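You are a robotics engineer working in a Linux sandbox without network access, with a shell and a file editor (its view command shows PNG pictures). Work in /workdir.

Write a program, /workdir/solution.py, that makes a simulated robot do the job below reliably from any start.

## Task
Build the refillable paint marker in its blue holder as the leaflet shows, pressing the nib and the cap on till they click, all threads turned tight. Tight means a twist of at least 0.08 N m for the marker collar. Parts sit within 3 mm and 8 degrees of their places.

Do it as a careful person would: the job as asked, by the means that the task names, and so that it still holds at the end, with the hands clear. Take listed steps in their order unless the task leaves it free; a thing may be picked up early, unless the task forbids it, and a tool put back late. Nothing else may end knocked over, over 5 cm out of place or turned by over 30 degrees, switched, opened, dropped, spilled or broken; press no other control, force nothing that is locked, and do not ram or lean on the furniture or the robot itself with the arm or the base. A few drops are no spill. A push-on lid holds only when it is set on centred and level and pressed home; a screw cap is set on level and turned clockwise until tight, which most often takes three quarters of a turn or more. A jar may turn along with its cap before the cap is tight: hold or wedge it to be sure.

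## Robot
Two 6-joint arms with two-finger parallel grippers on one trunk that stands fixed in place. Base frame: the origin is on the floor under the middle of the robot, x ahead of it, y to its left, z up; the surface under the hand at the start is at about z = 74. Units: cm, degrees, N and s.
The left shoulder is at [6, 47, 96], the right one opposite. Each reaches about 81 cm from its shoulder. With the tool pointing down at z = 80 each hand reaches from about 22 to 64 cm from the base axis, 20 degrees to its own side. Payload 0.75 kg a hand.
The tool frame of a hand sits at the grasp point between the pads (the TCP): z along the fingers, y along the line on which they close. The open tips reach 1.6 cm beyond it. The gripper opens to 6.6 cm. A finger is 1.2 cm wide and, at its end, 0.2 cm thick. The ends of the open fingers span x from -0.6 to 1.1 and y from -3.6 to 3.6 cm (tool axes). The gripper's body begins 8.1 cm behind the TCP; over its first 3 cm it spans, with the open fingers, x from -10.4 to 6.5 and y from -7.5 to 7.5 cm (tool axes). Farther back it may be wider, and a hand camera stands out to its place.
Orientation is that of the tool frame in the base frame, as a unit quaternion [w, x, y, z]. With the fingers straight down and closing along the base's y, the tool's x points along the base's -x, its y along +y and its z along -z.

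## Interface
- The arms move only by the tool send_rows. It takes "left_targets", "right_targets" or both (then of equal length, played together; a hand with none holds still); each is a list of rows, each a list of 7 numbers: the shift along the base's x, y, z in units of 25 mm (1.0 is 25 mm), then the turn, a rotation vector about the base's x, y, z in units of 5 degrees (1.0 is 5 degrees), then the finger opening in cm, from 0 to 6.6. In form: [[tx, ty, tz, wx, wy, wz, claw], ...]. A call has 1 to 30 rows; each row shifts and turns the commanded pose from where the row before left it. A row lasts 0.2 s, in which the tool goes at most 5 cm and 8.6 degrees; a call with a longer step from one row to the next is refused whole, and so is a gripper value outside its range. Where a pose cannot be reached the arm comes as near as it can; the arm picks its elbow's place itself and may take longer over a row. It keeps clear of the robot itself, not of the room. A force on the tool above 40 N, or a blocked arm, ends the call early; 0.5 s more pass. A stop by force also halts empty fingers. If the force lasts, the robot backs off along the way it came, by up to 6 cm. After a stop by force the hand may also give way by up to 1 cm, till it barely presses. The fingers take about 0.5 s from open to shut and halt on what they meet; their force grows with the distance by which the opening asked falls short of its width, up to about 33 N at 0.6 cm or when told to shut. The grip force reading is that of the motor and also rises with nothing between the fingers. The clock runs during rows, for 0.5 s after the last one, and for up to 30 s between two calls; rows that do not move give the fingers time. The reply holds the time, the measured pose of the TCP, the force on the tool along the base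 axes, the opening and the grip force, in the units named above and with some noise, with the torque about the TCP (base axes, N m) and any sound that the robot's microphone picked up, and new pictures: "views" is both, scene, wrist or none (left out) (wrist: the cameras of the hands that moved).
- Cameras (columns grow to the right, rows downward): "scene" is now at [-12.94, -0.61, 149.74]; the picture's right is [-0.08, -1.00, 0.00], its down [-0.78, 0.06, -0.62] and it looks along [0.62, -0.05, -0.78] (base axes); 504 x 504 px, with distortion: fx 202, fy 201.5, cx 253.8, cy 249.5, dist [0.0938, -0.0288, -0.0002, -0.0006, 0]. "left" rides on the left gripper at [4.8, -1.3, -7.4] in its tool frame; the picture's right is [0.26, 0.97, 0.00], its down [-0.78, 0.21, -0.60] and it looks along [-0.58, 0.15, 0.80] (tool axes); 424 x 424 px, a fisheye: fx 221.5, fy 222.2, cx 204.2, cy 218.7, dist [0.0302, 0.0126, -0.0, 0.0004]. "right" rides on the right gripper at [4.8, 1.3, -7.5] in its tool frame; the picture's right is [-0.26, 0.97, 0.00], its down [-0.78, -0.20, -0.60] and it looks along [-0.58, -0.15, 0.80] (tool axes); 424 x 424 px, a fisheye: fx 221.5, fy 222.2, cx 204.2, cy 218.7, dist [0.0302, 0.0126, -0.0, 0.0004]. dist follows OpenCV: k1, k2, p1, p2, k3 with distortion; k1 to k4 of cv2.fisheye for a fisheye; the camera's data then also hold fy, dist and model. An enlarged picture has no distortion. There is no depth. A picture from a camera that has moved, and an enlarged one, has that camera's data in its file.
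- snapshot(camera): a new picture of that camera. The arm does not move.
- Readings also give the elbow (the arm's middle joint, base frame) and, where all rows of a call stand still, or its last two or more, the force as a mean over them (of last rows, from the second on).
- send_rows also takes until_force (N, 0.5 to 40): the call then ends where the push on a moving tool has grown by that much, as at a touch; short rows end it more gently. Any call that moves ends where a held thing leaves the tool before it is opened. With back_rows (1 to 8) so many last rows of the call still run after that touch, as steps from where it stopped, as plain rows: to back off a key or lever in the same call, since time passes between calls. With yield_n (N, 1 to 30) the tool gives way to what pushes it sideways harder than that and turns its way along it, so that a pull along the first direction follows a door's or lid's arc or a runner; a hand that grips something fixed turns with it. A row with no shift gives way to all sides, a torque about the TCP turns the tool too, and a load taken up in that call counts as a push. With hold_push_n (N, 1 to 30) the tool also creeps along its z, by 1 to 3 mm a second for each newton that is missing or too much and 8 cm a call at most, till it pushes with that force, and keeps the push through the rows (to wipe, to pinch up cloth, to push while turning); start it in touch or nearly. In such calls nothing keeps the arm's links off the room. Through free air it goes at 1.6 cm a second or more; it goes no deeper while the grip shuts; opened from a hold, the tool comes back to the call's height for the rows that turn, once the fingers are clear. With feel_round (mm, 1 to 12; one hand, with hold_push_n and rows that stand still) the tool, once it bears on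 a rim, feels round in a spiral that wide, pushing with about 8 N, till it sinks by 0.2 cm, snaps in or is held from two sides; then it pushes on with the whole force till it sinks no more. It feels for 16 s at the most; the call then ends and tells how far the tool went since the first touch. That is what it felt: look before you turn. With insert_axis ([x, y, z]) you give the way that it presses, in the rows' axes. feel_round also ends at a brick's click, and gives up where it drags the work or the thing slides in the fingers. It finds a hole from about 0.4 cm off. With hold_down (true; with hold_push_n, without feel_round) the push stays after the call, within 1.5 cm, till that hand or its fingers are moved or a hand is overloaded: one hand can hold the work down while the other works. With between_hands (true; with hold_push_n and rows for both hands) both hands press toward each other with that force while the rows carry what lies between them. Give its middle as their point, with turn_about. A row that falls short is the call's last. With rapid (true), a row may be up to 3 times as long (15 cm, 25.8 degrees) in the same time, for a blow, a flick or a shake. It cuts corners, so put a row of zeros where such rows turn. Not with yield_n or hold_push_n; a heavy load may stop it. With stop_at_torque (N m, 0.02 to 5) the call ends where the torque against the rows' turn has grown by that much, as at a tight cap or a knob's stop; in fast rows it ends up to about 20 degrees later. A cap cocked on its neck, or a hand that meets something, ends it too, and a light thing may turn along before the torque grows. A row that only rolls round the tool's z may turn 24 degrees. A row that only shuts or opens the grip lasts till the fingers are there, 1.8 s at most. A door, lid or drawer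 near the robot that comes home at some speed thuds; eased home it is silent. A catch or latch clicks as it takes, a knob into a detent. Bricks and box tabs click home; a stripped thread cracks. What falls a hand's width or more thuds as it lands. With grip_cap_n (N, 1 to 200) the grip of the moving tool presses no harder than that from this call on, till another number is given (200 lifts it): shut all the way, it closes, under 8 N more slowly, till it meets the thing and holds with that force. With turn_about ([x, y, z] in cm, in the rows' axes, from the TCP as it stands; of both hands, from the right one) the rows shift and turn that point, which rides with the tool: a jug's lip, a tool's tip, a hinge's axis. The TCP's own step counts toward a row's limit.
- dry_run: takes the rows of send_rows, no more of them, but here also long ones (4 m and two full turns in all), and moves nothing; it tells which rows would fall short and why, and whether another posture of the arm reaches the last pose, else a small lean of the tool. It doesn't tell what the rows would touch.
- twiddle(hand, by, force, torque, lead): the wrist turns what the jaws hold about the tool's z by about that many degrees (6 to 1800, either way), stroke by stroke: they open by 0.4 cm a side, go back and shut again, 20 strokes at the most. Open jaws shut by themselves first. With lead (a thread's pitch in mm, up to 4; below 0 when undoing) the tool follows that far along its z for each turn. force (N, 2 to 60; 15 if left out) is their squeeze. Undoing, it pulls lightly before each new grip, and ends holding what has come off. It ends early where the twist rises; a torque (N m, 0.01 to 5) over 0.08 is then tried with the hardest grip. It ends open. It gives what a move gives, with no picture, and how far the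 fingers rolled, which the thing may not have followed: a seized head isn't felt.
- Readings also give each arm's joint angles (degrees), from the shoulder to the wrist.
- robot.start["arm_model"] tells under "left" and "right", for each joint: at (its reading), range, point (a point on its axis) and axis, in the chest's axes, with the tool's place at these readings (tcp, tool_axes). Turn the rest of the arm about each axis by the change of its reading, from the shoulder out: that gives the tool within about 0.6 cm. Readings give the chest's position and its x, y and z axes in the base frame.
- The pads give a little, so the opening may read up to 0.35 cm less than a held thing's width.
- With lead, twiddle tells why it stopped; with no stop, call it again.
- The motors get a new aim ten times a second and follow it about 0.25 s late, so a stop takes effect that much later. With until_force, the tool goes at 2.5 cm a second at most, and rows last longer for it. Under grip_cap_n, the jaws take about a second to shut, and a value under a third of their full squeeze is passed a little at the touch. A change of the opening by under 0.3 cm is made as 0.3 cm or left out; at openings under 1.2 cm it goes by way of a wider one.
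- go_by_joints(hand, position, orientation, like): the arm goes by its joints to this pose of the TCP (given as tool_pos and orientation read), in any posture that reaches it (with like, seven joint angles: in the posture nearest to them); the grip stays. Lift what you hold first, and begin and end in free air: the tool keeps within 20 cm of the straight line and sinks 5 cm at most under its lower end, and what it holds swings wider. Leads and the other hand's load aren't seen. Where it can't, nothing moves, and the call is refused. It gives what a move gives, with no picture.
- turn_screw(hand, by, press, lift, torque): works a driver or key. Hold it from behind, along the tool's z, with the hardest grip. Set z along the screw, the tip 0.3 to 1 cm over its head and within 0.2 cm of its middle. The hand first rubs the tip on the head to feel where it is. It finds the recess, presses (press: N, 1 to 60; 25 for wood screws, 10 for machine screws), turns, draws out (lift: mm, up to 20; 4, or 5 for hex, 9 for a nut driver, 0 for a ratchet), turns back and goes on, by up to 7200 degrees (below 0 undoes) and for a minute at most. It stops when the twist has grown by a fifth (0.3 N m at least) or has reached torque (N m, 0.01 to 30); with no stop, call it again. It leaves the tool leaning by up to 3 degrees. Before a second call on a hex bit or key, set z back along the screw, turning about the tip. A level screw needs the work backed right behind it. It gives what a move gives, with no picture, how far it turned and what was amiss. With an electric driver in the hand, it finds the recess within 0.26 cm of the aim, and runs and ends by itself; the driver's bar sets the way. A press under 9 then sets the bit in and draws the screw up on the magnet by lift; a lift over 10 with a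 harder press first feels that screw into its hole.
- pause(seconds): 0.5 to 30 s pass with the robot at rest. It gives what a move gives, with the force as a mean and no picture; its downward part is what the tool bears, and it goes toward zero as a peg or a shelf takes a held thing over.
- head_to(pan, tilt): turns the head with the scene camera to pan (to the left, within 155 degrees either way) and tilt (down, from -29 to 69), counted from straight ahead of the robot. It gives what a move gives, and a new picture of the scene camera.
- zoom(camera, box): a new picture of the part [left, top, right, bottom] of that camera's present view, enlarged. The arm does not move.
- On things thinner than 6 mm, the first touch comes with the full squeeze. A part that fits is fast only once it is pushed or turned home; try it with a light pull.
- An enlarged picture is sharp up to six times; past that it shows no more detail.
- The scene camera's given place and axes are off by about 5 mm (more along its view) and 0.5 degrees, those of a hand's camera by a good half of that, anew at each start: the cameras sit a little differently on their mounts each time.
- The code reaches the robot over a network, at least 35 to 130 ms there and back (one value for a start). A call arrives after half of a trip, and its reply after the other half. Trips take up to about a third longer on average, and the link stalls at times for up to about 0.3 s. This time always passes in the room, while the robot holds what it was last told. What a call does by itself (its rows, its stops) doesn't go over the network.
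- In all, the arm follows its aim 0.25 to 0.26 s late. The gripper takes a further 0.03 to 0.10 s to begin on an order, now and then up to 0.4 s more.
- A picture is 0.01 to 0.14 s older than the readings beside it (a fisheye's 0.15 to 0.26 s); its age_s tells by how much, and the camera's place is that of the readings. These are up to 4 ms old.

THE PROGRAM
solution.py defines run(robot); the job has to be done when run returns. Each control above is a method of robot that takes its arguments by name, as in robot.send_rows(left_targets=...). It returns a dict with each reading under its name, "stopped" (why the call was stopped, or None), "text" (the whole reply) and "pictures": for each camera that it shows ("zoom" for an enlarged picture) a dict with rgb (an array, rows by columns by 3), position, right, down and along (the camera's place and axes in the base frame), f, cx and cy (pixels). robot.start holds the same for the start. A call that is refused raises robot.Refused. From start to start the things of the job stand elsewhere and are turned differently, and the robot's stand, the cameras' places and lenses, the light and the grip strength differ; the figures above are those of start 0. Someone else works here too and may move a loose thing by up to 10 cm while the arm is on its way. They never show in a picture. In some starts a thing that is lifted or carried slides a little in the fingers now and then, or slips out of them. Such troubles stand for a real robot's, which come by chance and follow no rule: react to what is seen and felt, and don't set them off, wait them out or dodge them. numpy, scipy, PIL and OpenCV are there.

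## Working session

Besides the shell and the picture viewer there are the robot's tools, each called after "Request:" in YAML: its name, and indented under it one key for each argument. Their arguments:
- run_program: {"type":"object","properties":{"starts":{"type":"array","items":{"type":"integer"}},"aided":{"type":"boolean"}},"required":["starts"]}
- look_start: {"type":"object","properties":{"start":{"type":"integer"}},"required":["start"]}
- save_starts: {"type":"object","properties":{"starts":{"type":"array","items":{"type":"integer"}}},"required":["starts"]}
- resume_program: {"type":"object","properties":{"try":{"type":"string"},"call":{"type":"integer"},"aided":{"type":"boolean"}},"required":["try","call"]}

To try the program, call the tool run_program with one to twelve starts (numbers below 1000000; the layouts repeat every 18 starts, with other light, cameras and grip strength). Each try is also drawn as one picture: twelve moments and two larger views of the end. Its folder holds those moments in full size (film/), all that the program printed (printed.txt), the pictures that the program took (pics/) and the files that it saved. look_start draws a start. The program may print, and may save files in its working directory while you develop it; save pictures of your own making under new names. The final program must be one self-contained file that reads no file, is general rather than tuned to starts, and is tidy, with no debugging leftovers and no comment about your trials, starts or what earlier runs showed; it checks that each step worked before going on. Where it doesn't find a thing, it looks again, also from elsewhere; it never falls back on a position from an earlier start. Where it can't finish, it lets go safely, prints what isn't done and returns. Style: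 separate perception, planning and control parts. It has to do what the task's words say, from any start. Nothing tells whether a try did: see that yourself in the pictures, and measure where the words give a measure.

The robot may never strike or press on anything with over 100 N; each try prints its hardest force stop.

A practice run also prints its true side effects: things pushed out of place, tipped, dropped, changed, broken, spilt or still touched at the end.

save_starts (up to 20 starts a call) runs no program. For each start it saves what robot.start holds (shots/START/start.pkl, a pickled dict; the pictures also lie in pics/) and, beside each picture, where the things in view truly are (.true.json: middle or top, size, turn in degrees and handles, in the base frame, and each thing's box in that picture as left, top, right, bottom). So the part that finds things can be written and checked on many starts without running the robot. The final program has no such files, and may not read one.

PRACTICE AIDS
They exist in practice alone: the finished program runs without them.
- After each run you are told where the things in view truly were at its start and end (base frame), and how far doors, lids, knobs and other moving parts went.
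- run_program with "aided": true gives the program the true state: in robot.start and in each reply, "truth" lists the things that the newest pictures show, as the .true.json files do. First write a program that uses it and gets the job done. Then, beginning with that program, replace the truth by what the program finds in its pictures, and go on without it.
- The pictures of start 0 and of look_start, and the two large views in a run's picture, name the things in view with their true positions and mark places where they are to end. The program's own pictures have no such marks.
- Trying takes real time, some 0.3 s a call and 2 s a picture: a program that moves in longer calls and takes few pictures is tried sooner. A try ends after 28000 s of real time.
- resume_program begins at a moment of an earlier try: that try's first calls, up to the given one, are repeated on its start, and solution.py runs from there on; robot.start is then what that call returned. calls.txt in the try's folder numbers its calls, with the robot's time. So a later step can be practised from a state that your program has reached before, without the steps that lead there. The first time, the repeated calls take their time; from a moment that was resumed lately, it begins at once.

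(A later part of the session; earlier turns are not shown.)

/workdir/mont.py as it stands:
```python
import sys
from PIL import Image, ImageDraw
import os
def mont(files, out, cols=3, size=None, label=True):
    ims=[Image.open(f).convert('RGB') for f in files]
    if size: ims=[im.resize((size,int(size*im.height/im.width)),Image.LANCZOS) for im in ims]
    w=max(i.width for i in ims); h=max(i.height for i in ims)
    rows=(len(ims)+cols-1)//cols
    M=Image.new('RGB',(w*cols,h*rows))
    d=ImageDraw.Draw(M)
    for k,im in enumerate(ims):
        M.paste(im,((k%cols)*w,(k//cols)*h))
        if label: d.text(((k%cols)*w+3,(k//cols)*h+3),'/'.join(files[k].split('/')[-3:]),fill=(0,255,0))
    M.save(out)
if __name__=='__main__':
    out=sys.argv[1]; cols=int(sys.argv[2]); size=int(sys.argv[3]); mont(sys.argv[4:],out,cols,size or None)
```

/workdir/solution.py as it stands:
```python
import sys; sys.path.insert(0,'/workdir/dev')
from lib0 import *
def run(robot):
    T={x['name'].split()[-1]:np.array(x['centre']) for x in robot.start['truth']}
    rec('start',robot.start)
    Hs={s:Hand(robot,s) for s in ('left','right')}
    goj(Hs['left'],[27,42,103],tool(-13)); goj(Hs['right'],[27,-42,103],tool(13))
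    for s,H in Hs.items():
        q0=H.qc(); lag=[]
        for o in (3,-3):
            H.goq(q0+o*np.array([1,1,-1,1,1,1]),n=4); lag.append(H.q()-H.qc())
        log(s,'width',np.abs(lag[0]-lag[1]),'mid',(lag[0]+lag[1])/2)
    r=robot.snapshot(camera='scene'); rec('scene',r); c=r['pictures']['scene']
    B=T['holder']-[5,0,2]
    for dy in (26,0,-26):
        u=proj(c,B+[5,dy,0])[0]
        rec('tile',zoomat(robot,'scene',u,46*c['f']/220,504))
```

Request:
run_program:
  starts: [0,1,2,3,4,5,6,7,8]
  aided: true

```text
start 0: the program ran to its end; ended at 12 s after 10 calls; force stops 0; side effects: none; picture: runs/008_start0/film.png
truly, at the start (base frame, cm): marker barrel middle [32.3, 14.5, 80.1], turned 68.0 degrees; mixing ball middle [32.5, 6.5, 76.8], turned 90.0 degrees; marker valve middle [51.7, 10.0, 77.2], turned 74.0 degrees; foam ring middle [50.9, -19.3, 75.6], turned -134.0 degrees; marker collar middle [30.1, -11.8, 77.4], turned -166.0 degrees; felt nib middle [36.9, -5.5, 76.8], turned 159.0 degrees; broad marker cap middle [44.2, -26.5, 78.0], turned 100.0 degrees; marker holder middle [44.5, -7.5, 77.1], turned -90.0 degrees; marker parts board middle [39.5, -7.5, 75.8], turned -90.0 degrees; marker leaflet middle [67.2, -11.3, 87.3], turned -91.0 degrees
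truly, at the end (base frame, cm): marker barrel middle [32.3, 14.5, 80.1], turned 68.0 degrees; mixing ball middle [32.5, 6.5, 76.8], turned 90.0 degrees; marker valve middle [51.7, 10.0, 77.2], turned 74.0 degrees; foam ring middle [50.9, -19.3, 75.6], turned -134.0 degrees; marker collar middle [30.1, -11.8, 77.4], turned -166.0 degrees; felt nib middle [36.9, -5.5, 76.8], turned 159.0 degrees; broad marker cap middle [44.2, -26.5, 78.0], turned 100.0 degrees; small green gouache pot middle [40.0, 65.2, 76.0], turned -81.0 degrees; small lemon gouache pot middle [46.6, 65.2, 76.0], turned -90.0 degrees; small gold gouache pot middle [40.0, 71.8, 76.0], turned -90.0 degrees

start 1: the program ran to its end; ended at 11 s after 10 calls; force stops 0; side effects: none; picture: runs/008_start1/film.png
truly, at the start (base frame, cm): marker barrel middle [48.6, -7.7, 80.1], turned -128.0 degrees; mixing ball middle [37.5, 16.5, 76.8], turned 90.0 degrees; marker valve middle [37.8, -10.7, 77.2], turned -43.0 degrees; foam ring middle [47.2, -18.8, 75.6], turned 10.0 degrees; marker collar middle [55.4, -9.3, 77.4], turned 8.0 degrees; felt nib middle [50.5, -21.3, 75.6], turned 0.0 degrees; broad marker cap middle [42.8, 11.8, 78.0], turned 92.0 degrees; marker parts board middle [44.5, 2.5, 75.8], turned -90.0 degrees; marker holder middle [49.5, 2.5, 77.1], turned -90.0 degrees
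truly, at the end (base frame, cm): marker barrel middle [48.6, -7.7, 80.1], turned -128.0 degrees; mixing ball middle [37.5, 16.5, 76.8], turned 90.0 degrees; marker valve middle [37.8, -10.7, 77.2], turned -43.0 degrees; foam ring middle [47.2, -18.8, 75.6], turned 10.0 degrees; marker collar middle [55.4, -9.3, 77.4], turned 8.0 degrees; felt nib middle [50.5, -21.3, 75.6], turned 0.0 degrees; broad marker cap middle [42.8, 11.8, 78.0], turned 92.0 degrees

start 2: the program ran to its end; ended at 12 s after 10 calls; force stops 0; side effects: none; picture: runs/008_start2/film.png
truly, at the start (base frame, cm): marker barrel middle [38.0, 28.9, 75.5], turned -177.0 degrees; mixing ball middle [32.5, 11.5, 76.8], turned 90.0 degrees; marker valve middle [45.7, 7.8, 77.2], turned 51.0 degrees; foam ring middle [33.6, -0.4, 75.6], turned 148.0 degrees; marker collar middle [55.0, -6.7, 75.3], turned 95.0 degrees; felt nib middle [39.0, -26.5, 75.6], turned -149.0 degrees; broad marker cap middle [55.7, -26.2, 75.5], turned -119.0 degrees; marker holder middle [44.5, -2.5, 77.1], turned -90.0 degrees; marker parts board middle [39.5, -2.5, 75.8], turned -90.0 degrees
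truly, at the end (base frame, cm): marker barrel middle [38.0, 28.9, 75.5], turned -177.0 degrees; marker valve middle [45.7, 7.8, 77.2], turned 51.0 degrees; foam ring middle [33.6, -0.4, 75.6], turned 148.0 degrees; marker collar middle [55.0, -6.7, 75.3], turned 95.0 degrees; felt nib middle [39.0, -26.5, 75.6], turned -149.0 degrees; broad marker cap middle [55.7, -26.2, 75.5], turned -119.0 degrees; small green gouache pot middle [40.0, 70.2, 76.0], turned -81.0 degrees

start 3: the program ran to its end; ended at 12 s after 10 calls; force stops 0; side effects: none; picture: runs/008_start3/film.png
truly, at the start (base frame, cm): marker barrel middle [49.7, -19.3, 80.1], turned 59.0 degrees; mixing ball middle [37.5, 11.5, 76.8], turned 90.0 degrees; marker valve middle [58.4, 15.5, 76.0], turned -33.0 degrees; foam ring middle [50.0, 9.2, 75.6], turned -73.0 degrees; marker collar middle [36.0, 7.0, 77.4], turned -153.0 degrees; felt nib middle [41.9, -3.1, 76.8], turned -38.0 degrees; broad marker cap middle [51.7, -13.2, 78.0], turned -45.0 degrees; marker parts board middle [44.5, -2.5, 75.8], turned -90.0 degrees; marker holder middle [49.5, -2.5, 77.1], turned -90.0 degrees; marker leaflet middle [71.3, -1.6, 87.3], turned -90.0 degrees
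truly, at the end (base frame, cm): marker barrel middle [49.7, -19.3, 80.1], turned 59.0 degrees; marker valve middle [58.4, 15.5, 76.0], turned -33.0 degrees; foam ring middle [50.0, 9.2, 75.6], turned -73.0 degrees; marker collar middle [36.0, 7.0, 77.4], turned -153.0 degrees; felt nib middle [41.9, -3.1, 76.8], turned -38.0 degrees; broad marker cap middle [51.7, -13.2, 78.0], turned -45.0 degrees; small green gouache pot middle [45.0, 70.2, 76.0], turned -81.0 degrees

start 4: the program ran to its end; ended at 12 s after 10 calls; force stops 0; side effects: none; picture: runs/008_start4/film.png
truly, at the start (base frame, cm): marker barrel middle [56.4, -7.3, 80.1], turned 127.0 degrees; mixing ball middle [37.5, 16.5, 76.8], turned 90.0 degrees; marker valve middle [37.8, 5.2, 77.2], turned 54.0 degrees; foam ring middle [50.3, -13.5, 75.6], turned -24.0 degrees; marker collar middle [47.2, -23.4, 75.3], turned -5.0 degrees; felt nib middle [36.6, -9.2, 76.8], turned 97.0 degrees; broad marker cap middle [35.3, 11.4, 78.0], turned -8.0 degrees; marker parts board middle [44.5, 2.5, 75.8], turned -90.0 degrees; marker holder middle [49.5, 2.5, 77.1], turned -90.0 degrees
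truly, at the end (base frame, cm): marker barrel middle [56.4, -7.3, 80.1], turned 127.0 degrees; mixing ball middle [37.5, 16.5, 76.8], turned 90.0 degrees; marker valve middle [37.8, 5.2, 77.2], turned 54.0 degrees; foam ring middle [50.3, -13.5, 75.6], turned -24.0 degrees; marker collar middle [47.2, -23.4, 75.3], turned -5.0 degrees; felt nib middle [36.6, -9.2, 76.8], turned 97.0 degrees; broad marker cap middle [35.3, 11.4, 78.0], turned -8.0 degrees

start 5: the program ran to its end; ended at 12 s after 10 calls; force stops 0; side effects: none; picture: runs/008_start5/film.png
truly, at the start (base frame, cm): marker barrel middle [32.1, 19.9, 80.1], turned -126.0 degrees; mixing ball middle [32.5, 31.5, 76.8], turned 90.0 degrees; marker valve middle [45.0, 5.6, 77.2], turned 86.0 degrees; foam ring middle [38.7, 5.4, 75.6], turned 78.0 degrees; marker collar middle [35.9, 13.4, 77.4], turned 147.0 degrees; felt nib middle [35.8, 0.3, 76.8], turned 100.0 degrees; broad marker cap middle [50.0, 7.3, 78.0], turned 128.0 degrees; marker holder middle [44.5, 17.5, 77.1], turned -90.0 degrees; marker parts board middle [39.5, 17.5, 75.8], turned -90.0 degrees; marker leaflet middle [67.2, 21.5, 87.3], turned -81.0 degrees
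truly, at the end (base frame, cm): marker barrel middle [32.1, 19.9, 80.1], turned -126.0 degrees; mixing ball middle [32.5, 31.5, 76.8], turned 90.0 degrees; marker valve middle [45.0, 5.6, 77.2], turned 86.0 degrees; foam ring middle [38.7, 5.4, 75.6], turned 78.0 degrees; marker collar middle [35.9, 13.4, 77.4], turned 147.0 degrees; felt nib middle [35.8, 0.3, 76.8], turned 100.0 degrees; broad marker cap middle [50.0, 7.3, 78.0], turned 128.0 degrees; marker parts board middle [39.5, 17.5, 75.8], turned -90.0 degrees; marker holder middle [44.5, 17.5, 77.1], turned -90.0 degrees

start 6: the program ran to its end; ended at 12 s after 10 calls; force stops 0; side effects: none; picture: runs/008_start6/film.png
truly, at the start (base frame, cm): marker barrel middle [38.1, 6.0, 80.1], turned -49.0 degrees; mixing ball middle [32.5, 6.5, 76.8], turned 90.0 degrees; marker valve middle [36.4, 0.7, 77.2], turned 130.0 degrees; foam ring middle [53.5, 2.9, 74.4], turned -74.0 degrees; marker collar middle [35.1, -3.5, 77.4], turned 93.0 degrees; felt nib middle [37.5, -14.7, 76.8], turned 126.0 degrees; broad marker cap middle [45.3, 2.0, 78.0], turned -70.0 degrees; marker parts board middle [39.5, -7.5, 75.8], turned -90.0 degrees; marker holder middle [44.5, -7.5, 77.1], turned -90.0 degrees; marker leaflet middle [69.6, 2.7, 87.3], turned -95.0 degrees
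truly, at the end (base frame, cm): marker barrel middle [38.1, 6.0, 80.1], turned -49.0 degrees; mixing ball middle [32.5, 6.5, 76.8], turned 90.0 degrees; marker valve middle [36.4, 0.7, 77.2], turned 130.0 degrees; foam ring middle [53.5, 2.9, 74.4], turned -74.0 degrees; marker collar middle [35.1, -3.5, 77.4], turned 93.0 degrees; felt nib middle [37.5, -14.7, 76.8], turned 126.0 degrees; broad marker cap middle [45.3, 2.0, 78.0], turned -70.0 degrees; small green gouache pot middle [40.0, 65.2, 76.0], turned -81.0 degrees; small lemon gouache pot middle [46.6, 65.2, 76.0], turned -90.0 degrees; small gold gouache pot middle [40.0, 71.8, 76.0], turned -90.0 degrees

start 7: the program ran to its end; ended at 12 s after 10 calls; force stops 0; side effects: none; picture: runs/008_start7/film.png
truly, at the start (base frame, cm): marker barrel middle [32.6, -5.2, 80.1], turned -84.0 degrees; mixing ball middle [27.5, 21.5, 76.8], turned 90.0 degrees; marker valve middle [30.6, 14.4, 77.2], turned 96.0 degrees; foam ring middle [46.6, 17.5, 75.6], turned -2.0 degrees; marker collar middle [27.2, -2.4, 77.4], turned -33.0 degrees; felt nib middle [35.4, 15.1, 76.8], turned 17.0 degrees; broad marker cap middle [44.0, -4.4, 78.0], turned 9.0 degrees; marker holder middle [39.5, 7.5, 77.1], turned -90.0 degrees; marker parts board middle [34.5, 7.5, 75.8], turned -90.0 degrees; marker leaflet middle [67.8, 12.0, 87.3], turned -75.0 degrees
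truly, at the end (base frame, cm): marker barrel middle [32.6, -5.2, 80.1], turned -84.0 degrees; mixing ball middle [27.5, 21.5, 76.8], turned 90.0 degrees; marker valve middle [30.6, 14.4, 77.2], turned 96.0 degrees; foam ring middle [46.6, 17.5, 75.6], turned -2.0 degrees; marker collar middle [27.2, -2.4, 77.4], turned -33.0 degrees; felt nib middle [35.4, 15.1, 76.8], turned 17.0 degrees; broad marker cap middle [44.0, -4.4, 78.0], turned 9.0 degrees; marker parts board middle [34.5, 7.5, 75.8], turned -90.0 degrees; marker holder middle [39.5, 7.5, 77.1], turned -90.0 degrees

start 8: the program ran to its end; ended at 12 s after 10 calls; force stops 0; side effects: none; picture: runs/008_start8/film.png
truly, at the start (base frame, cm): marker barrel middle [36.3, 21.6, 80.1], turned 24.0 degrees; mixing ball middle [32.5, 26.5, 76.8], turned 90.0 degrees; marker valve middle [34.3, 9.2, 77.2], turned -54.0 degrees; foam ring middle [44.5, 30.8, 75.6], turned -12.0 degrees; marker collar middle [57.5, -3.9, 75.3], turned -75.0 degrees; broad marker cap middle [45.5, -0.3, 78.0], turned 54.0 degrees; marker parts board middle [39.5, 12.5, 75.8], turned -90.0 degrees; marker holder middle [44.5, 12.5, 77.1], turned -90.0 degrees; marker leaflet middle [73.2, 23.6, 87.3], turned -94.0 degrees
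truly, at the end (base frame, cm): marker barrel middle [36.3, 21.6, 80.1], turned 24.0 degrees; mixing ball middle [32.5, 26.5, 76.8], turned 90.0 degrees; marker valve middle [34.3, 9.2, 77.2], turned -54.0 degrees; foam ring middle [44.5, 30.8, 75.6], turned -12.0 degrees; marker collar middle [57.5, -3.9, 75.3], turned -75.0 degrees; felt nib middle [53.1, 6.3, 75.6], turned -155.0 degrees; broad marker cap middle [45.5, -0.3, 78.0], turned 54.0 degrees; marker parts board middle [39.5, 12.5, 75.8], turned -90.0 degrees; marker holder middle [44.5, 12.5, 77.1], turned -90.0 degrees
```

Request:
run_program:
  starts: [9,11,12,13,14,15,16,17]
  aided: true

```text
start 9: the program ran to its end; ended at 12 s after 10 calls; force stops 0; side effects: none; picture: runs/009_start9/film.png
truly, at the start (base frame, cm): marker barrel middle [38.8, -8.4, 80.1], turned 124.0 degrees; mixing ball middle [32.5, 16.5, 76.8], turned 90.0 degrees; marker valve middle [34.7, 27.4, 75.0], turned -128.0 degrees; foam ring middle [30.9, -3.5, 75.6], turned 63.0 degrees; marker collar middle [31.5, -15.3, 77.4], turned 106.0 degrees; felt nib middle [29.5, -0.8, 76.8], turned -178.0 degrees; broad marker cap middle [56.8, -20.0, 75.5], turned 85.0 degrees; marker holder middle [44.5, 2.5, 77.1], turned -90.0 degrees; marker parts board middle [39.5, 2.5, 75.8], turned -90.0 degrees; marker leaflet middle [73.2, 10.8, 87.3], turned -83.0 degrees
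truly, at the end (base frame, cm): marker barrel middle [38.8, -8.4, 80.1], turned 124.0 degrees; mixing ball middle [32.5, 16.5, 76.8], turned 90.0 degrees; marker valve middle [34.7, 27.4, 75.0], turned -128.0 degrees; foam ring middle [30.9, -3.5, 75.6], turned 63.0 degrees; marker collar middle [31.5, -15.3, 77.4], turned 106.0 degrees; felt nib middle [29.5, -0.8, 76.8], turned -178.0 degrees; broad marker cap middle [56.8, -20.0, 75.5], turned 85.0 degrees

start 11: the program ran to its end; ended at 12 s after 10 calls; force stops 0; side effects: none; picture: runs/009_start11/film.png
truly, at the start (base frame, cm): marker barrel middle [52.5, -4.9, 75.4], turned -127.0 degrees; mixing ball middle [27.5, 21.5, 76.8], turned 90.0 degrees; marker valve middle [38.0, 28.0, 77.2], turned 49.0 degrees; foam ring middle [31.3, -17.1, 74.4], turned -106.0 degrees; marker collar middle [31.9, -5.5, 77.4], turned -99.0 degrees; felt nib middle [48.9, 12.9, 75.6], turned 57.0 degrees; broad marker cap middle [37.6, -18.8, 75.5], turned -1.0 degrees; marker holder middle [39.5, 7.5, 77.1], turned -90.0 degrees; marker parts board middle [34.5, 7.5, 75.8], turned -90.0 degrees; marker leaflet middle [65.5, 5.2, 87.3], turned -80.0 degrees
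truly, at the end (base frame, cm): marker barrel middle [52.5, -4.9, 75.4], turned -127.0 degrees; mixing ball middle [27.5, 21.5, 76.8], turned 90.0 degrees; marker valve middle [38.0, 28.0, 77.2], turned 49.0 degrees; foam ring middle [31.3, -17.1, 74.4], turned -106.0 degrees; marker collar middle [31.9, -5.5, 77.4], turned -99.0 degrees; felt nib middle [48.9, 12.9, 75.6], turned 57.0 degrees; broad marker cap middle [37.6, -18.8, 75.5], turned -1.0 degrees; marker parts board middle [34.5, 7.5, 75.8], turned -90.0 degrees; marker holder middle [39.5, 7.5, 77.1], turned -90.0 degrees

start 12: the program ran to its end; ended at 11 s after 10 calls; force stops 0; side effects: none; picture: runs/009_start12/film.png
truly, at the start (base frame, cm): marker barrel middle [35.8, 27.6, 80.1], turned -163.0 degrees; mixing ball middle [37.5, 21.5, 76.8], turned 90.0 degrees; marker valve middle [58.4, 24.3, 76.0], turned 124.0 degrees; foam ring middle [55.7, -13.1, 75.6], turned 173.0 degrees; marker collar middle [43.8, -1.8, 77.4], turned 18.0 degrees; felt nib middle [56.9, 19.0, 76.8], turned -162.0 degrees; broad marker cap middle [35.1, -16.5, 76.8], turned -77.0 degrees; marker parts board middle [44.5, 7.5, 75.8], turned -90.0 degrees; marker holder middle [49.5, 7.5, 77.1], turned -90.0 degrees
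truly, at the end (base frame, cm): marker barrel middle [35.8, 27.6, 80.1], turned -163.0 degrees; mixing ball middle [37.5, 21.5, 76.8], turned 90.0 degrees; marker valve middle [58.4, 24.3, 76.0], turned 124.0 degrees; foam ring middle [55.7, -13.1, 75.6], turned 173.0 degrees; marker collar middle [43.8, -1.8, 77.4], turned 18.0 degrees; felt nib middle [56.9, 19.0, 76.8], turned -162.0 degrees; broad marker cap middle [35.1, -16.5, 76.8], turned -77.0 degrees

start 13: the program ran to its end; ended at 12 s after 10 calls; force stops 0; side effects: none; picture: runs/009_start13/film.png
truly, at the start (base frame, cm): marker barrel middle [29.6, 22.8, 80.1], turned -110.0 degrees; mixing ball middle [27.5, 16.5, 76.8], turned 90.0 degrees; marker valve middle [27.7, 11.7, 77.2], turned -103.0 degrees; foam ring middle [35.9, -7.3, 75.6], turned 100.0 degrees; marker collar middle [43.8, -14.2, 77.4], turned 50.0 degrees; felt nib middle [35.1, 13.2, 76.8], turned -91.0 degrees; broad marker cap middle [44.8, -23.4, 75.5], turned -3.0 degrees; marker holder middle [39.5, 2.5, 77.1], turned -90.0 degrees; marker parts board middle [34.5, 2.5, 75.8], turned -90.0 degrees; marker leaflet middle [64.1, 14.0, 87.3], turned -101.0 degrees
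truly, at the end (base frame, cm): marker barrel middle [29.6, 22.8, 80.1], turned -110.0 degrees; mixing ball middle [27.5, 16.5, 76.8], turned 90.0 degrees; marker valve middle [27.7, 11.7, 77.2], turned -103.0 degrees; foam ring middle [35.9, -7.3, 75.6], turned 100.0 degrees; marker collar middle [43.8, -14.2, 77.4], turned 50.0 degrees; felt nib middle [35.1, 13.2, 76.8], turned -91.0 degrees; broad marker cap middle [44.8, -23.4, 75.5], turned -3.0 degrees

start 14: the program ran to its end; ended at 12 s after 10 calls; force stops 0; side effects: none; picture: runs/009_start14/film.png
truly, at the start (base frame, cm): marker barrel middle [30.8, 38.3, 75.4], turned -86.0 degrees; mixing ball middle [27.5, 21.5, 76.8], turned 90.0 degrees; marker valve middle [47.3, 22.4, 77.2], turned -100.0 degrees; foam ring middle [29.3, 10.9, 75.6], turned -123.0 degrees; marker collar middle [26.8, -11.4, 77.4], turned 2.0 degrees; felt nib middle [48.7, -7.9, 75.6], turned -76.0 degrees; broad marker cap middle [28.6, 6.4, 78.0], turned -134.0 degrees; marker holder middle [39.5, 7.5, 77.1], turned -90.0 degrees; marker parts board middle [34.5, 7.5, 75.8], turned -90.0 degrees; marker leaflet middle [61.6, 5.2, 87.3], turned -90.0 degrees
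truly, at the end (base frame, cm): marker barrel middle [30.8, 38.3, 75.4], turned -86.0 degrees; mixing ball middle [27.5, 21.5, 76.8], turned 90.0 degrees; marker valve middle [47.3, 22.4, 77.2], turned -100.0 degrees; foam ring middle [29.3, 10.9, 75.6], turned -123.0 degrees; marker collar middle [26.8, -11.4, 77.4], turned 2.0 degrees; felt nib middle [48.7, -7.9, 75.6], turned -76.0 degrees; broad marker cap middle [28.6, 6.4, 78.0], turned -134.0 degrees; marker parts board middle [34.5, 7.5, 75.8], turned -90.0 degrees; marker holder middle [39.5, 7.5, 77.1], turned -90.0 degrees

start 15: the program ran to its end; ended at 12 s after 10 calls; force stops 0; side effects: none; picture: runs/009_start15/film.png
truly, at the start (base frame, cm): marker barrel middle [48.7, 32.4, 80.1], turned 132.0 degrees; mixing ball middle [32.5, 26.5, 76.8], turned 90.0 degrees; marker valve middle [55.4, 23.8, 75.0], turned 98.0 degrees; foam ring middle [40.2, 2.0, 75.6], turned 44.0 degrees; marker collar middle [37.3, -2.1, 77.4], turned -157.0 degrees; felt nib middle [29.8, 20.7, 76.8], turned -172.0 degrees; broad marker cap middle [30.3, 15.0, 78.0], turned -33.0 degrees; marker parts board middle [39.5, 12.5, 75.8], turned -90.0 degrees; marker holder middle [44.5, 12.5, 77.1], turned -90.0 degrees
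truly, at the end (base frame, cm): marker barrel middle [48.7, 32.4, 80.1], turned 132.0 degrees; mixing ball middle [32.5, 26.5, 76.8], turned 90.0 degrees; marker valve middle [55.4, 23.8, 75.0], turned 98.0 degrees; foam ring middle [40.2, 2.0, 75.6], turned 44.0 degrees; marker collar middle [37.3, -2.1, 77.4], turned -157.0 degrees; felt nib middle [29.8, 20.7, 76.8], turned -172.0 degrees; broad marker cap middle [30.3, 15.0, 78.0], turned -33.0 degrees; marker parts board middle [39.5, 12.5, 75.8], turned -90.0 degrees; marker holder middle [44.5, 12.5, 77.1], turned -90.0 degrees

start 16: the program ran to its end; ended at 12 s after 10 calls; force stops 0; side effects: none; picture: runs/009_start16/film.png
truly, at the start (base frame, cm): marker barrel middle [31.8, 2.0, 80.1], turned -95.0 degrees; mixing ball middle [32.5, 21.5, 76.8], turned 90.0 degrees; marker valve middle [29.2, 25.2, 77.2], turned 143.0 degrees; foam ring middle [46.0, -2.6, 75.6], turned -44.0 degrees; marker collar middle [36.6, 20.4, 77.4], turned -51.0 degrees; felt nib middle [52.1, 5.2, 76.8], turned -112.0 degrees; broad marker cap middle [47.2, -17.8, 75.5], turned -180.0 degrees; marker holder middle [44.5, 7.5, 77.1], turned -90.0 degrees; marker parts board middle [39.5, 7.5, 75.8], turned -90.0 degrees
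truly, at the end (base frame, cm): marker barrel middle [31.8, 2.0, 80.1], turned -95.0 degrees; mixing ball middle [32.5, 21.5, 76.8], turned 90.0 degrees; marker valve middle [29.2, 25.2, 77.2], turned 143.0 degrees; foam ring middle [46.0, -2.6, 75.6], turned -44.0 degrees; marker collar middle [36.6, 20.4, 77.4], turned -51.0 degrees; broad marker cap middle [47.2, -17.8, 75.5], turned -180.0 degrees; marker parts board middle [39.5, 7.5, 75.8], turned -90.0 degrees

start 17: the program ran to its end; ended at 11 s after 10 calls; force stops 0; side effects: none; picture: runs/009_start17/film.png
truly, at the start (base frame, cm): marker barrel middle [51.9, 23.5, 80.1], turned -156.0 degrees; mixing ball middle [32.5, 16.5, 76.8], turned 90.0 degrees; marker valve middle [40.1, 26.1, 76.0], turned -82.0 degrees; foam ring middle [46.6, -12.2, 75.6], turned 95.0 degrees; marker collar middle [36.3, -2.6, 77.4], turned -178.0 degrees; felt nib middle [47.7, -6.7, 76.8], turned 82.0 degrees; broad marker cap middle [30.6, -13.9, 78.0], turned 14.0 degrees; marker parts board middle [39.5, 2.5, 75.8], turned -90.0 degrees; marker holder middle [44.5, 2.5, 77.1], turned -90.0 degrees
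truly, at the end (base frame, cm): marker barrel middle [51.9, 23.5, 80.1], turned -156.0 degrees; mixing ball middle [32.5, 16.5, 76.8], turned 90.0 degrees; marker valve middle [40.1, 26.1, 76.0], turned -82.0 degrees; foam ring middle [46.6, -12.2, 75.6], turned 95.0 degrees; marker collar middle [36.3, -2.6, 77.4], turned -178.0 degrees; felt nib middle [47.7, -6.7, 76.8], turned 82.0 degrees; broad marker cap middle [30.6, -13.9, 78.0], turned 14.0 degrees
```

```bash
cd /workdir && for s in 0 1 2 3 4 5; do stat -c '%y' runs/008_start$s/solution.py runs/008_start$s/log.txt | cut -c12-21 | tr '\n' ' '; done; echo; cat runs/008_start[0-5]/log.txt; python3 mont.py tmp/m.png 3 504 runs/008_start2/pics/*zoom.png runs/009_start9/pics/*zoom.png runs/009_start14/pics/*zoom.png
```

```text
21:13:24.7 21:13:39.0 21:13:28.4 21:13:41.9 21:13:27.3 21:13:39.8 21:14:06.0 21:14:18.2 21:14:08.8 21:14:21.7 21:14:40.4 21:14:53.4 
left width [0.43 0.46 0.61 0.18 0.38 0.63] mid [ 1.23 -0.15 -0.81 -1.23  1.15  1.25]
right width [0.47 0.65 0.99 0.2  0.36 0.08] mid [-0.33  0.01 -0.35  0.53  0.5  -0.45]
left width [0.31 0.46 0.63 0.34 0.41 0.41] mid [ 0.81 -0.12 -0.54 -0.93  0.75  0.87]
right width [0.19 0.67 1.25 0.37 0.82 0.01] mid [-0.51 -0.08 -0.48  0.8   0.57 -0.55]
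left width [0.13 0.29 0.57 0.41 0.33 0.14] mid [ 1.3  -0.26 -0.52 -0.99  1.09  1.19]
right width [0.1  0.6  1.19 0.73 0.9  0.01] mid [-0.67 -0.13 -0.48  0.86  0.68 -0.66]
left width [0.28 0.65 0.87 0.64 0.82 0.  ] mid [ 0.95 -0.5  -0.32 -1.    0.97  0.83]
right width [0.58 1.18 1.35 0.52 0.87 0.36] mid [-0.41 -0.07 -0.51  0.96  0.7  -0.58]
left width [0.38 0.39 0.43 0.47 0.49 0.34] mid [ 0.76 -0.25 -0.7  -0.97  0.81  0.65]
right width [0.6  0.54 0.67 0.36 0.36 0.48] mid [-0.57 -0.04 -0.85  0.8   1.04 -0.43]
left width [0.03 0.59 0.6  0.71 0.4  0.27] mid [ 0.49 -0.3  -0.15 -0.52  0.52  0.52]
right width [0.   0.69 0.91 0.64 0.54 0.07] mid [-1.15 -0.12 -0.87  1.18  1.37 -1.21]
```

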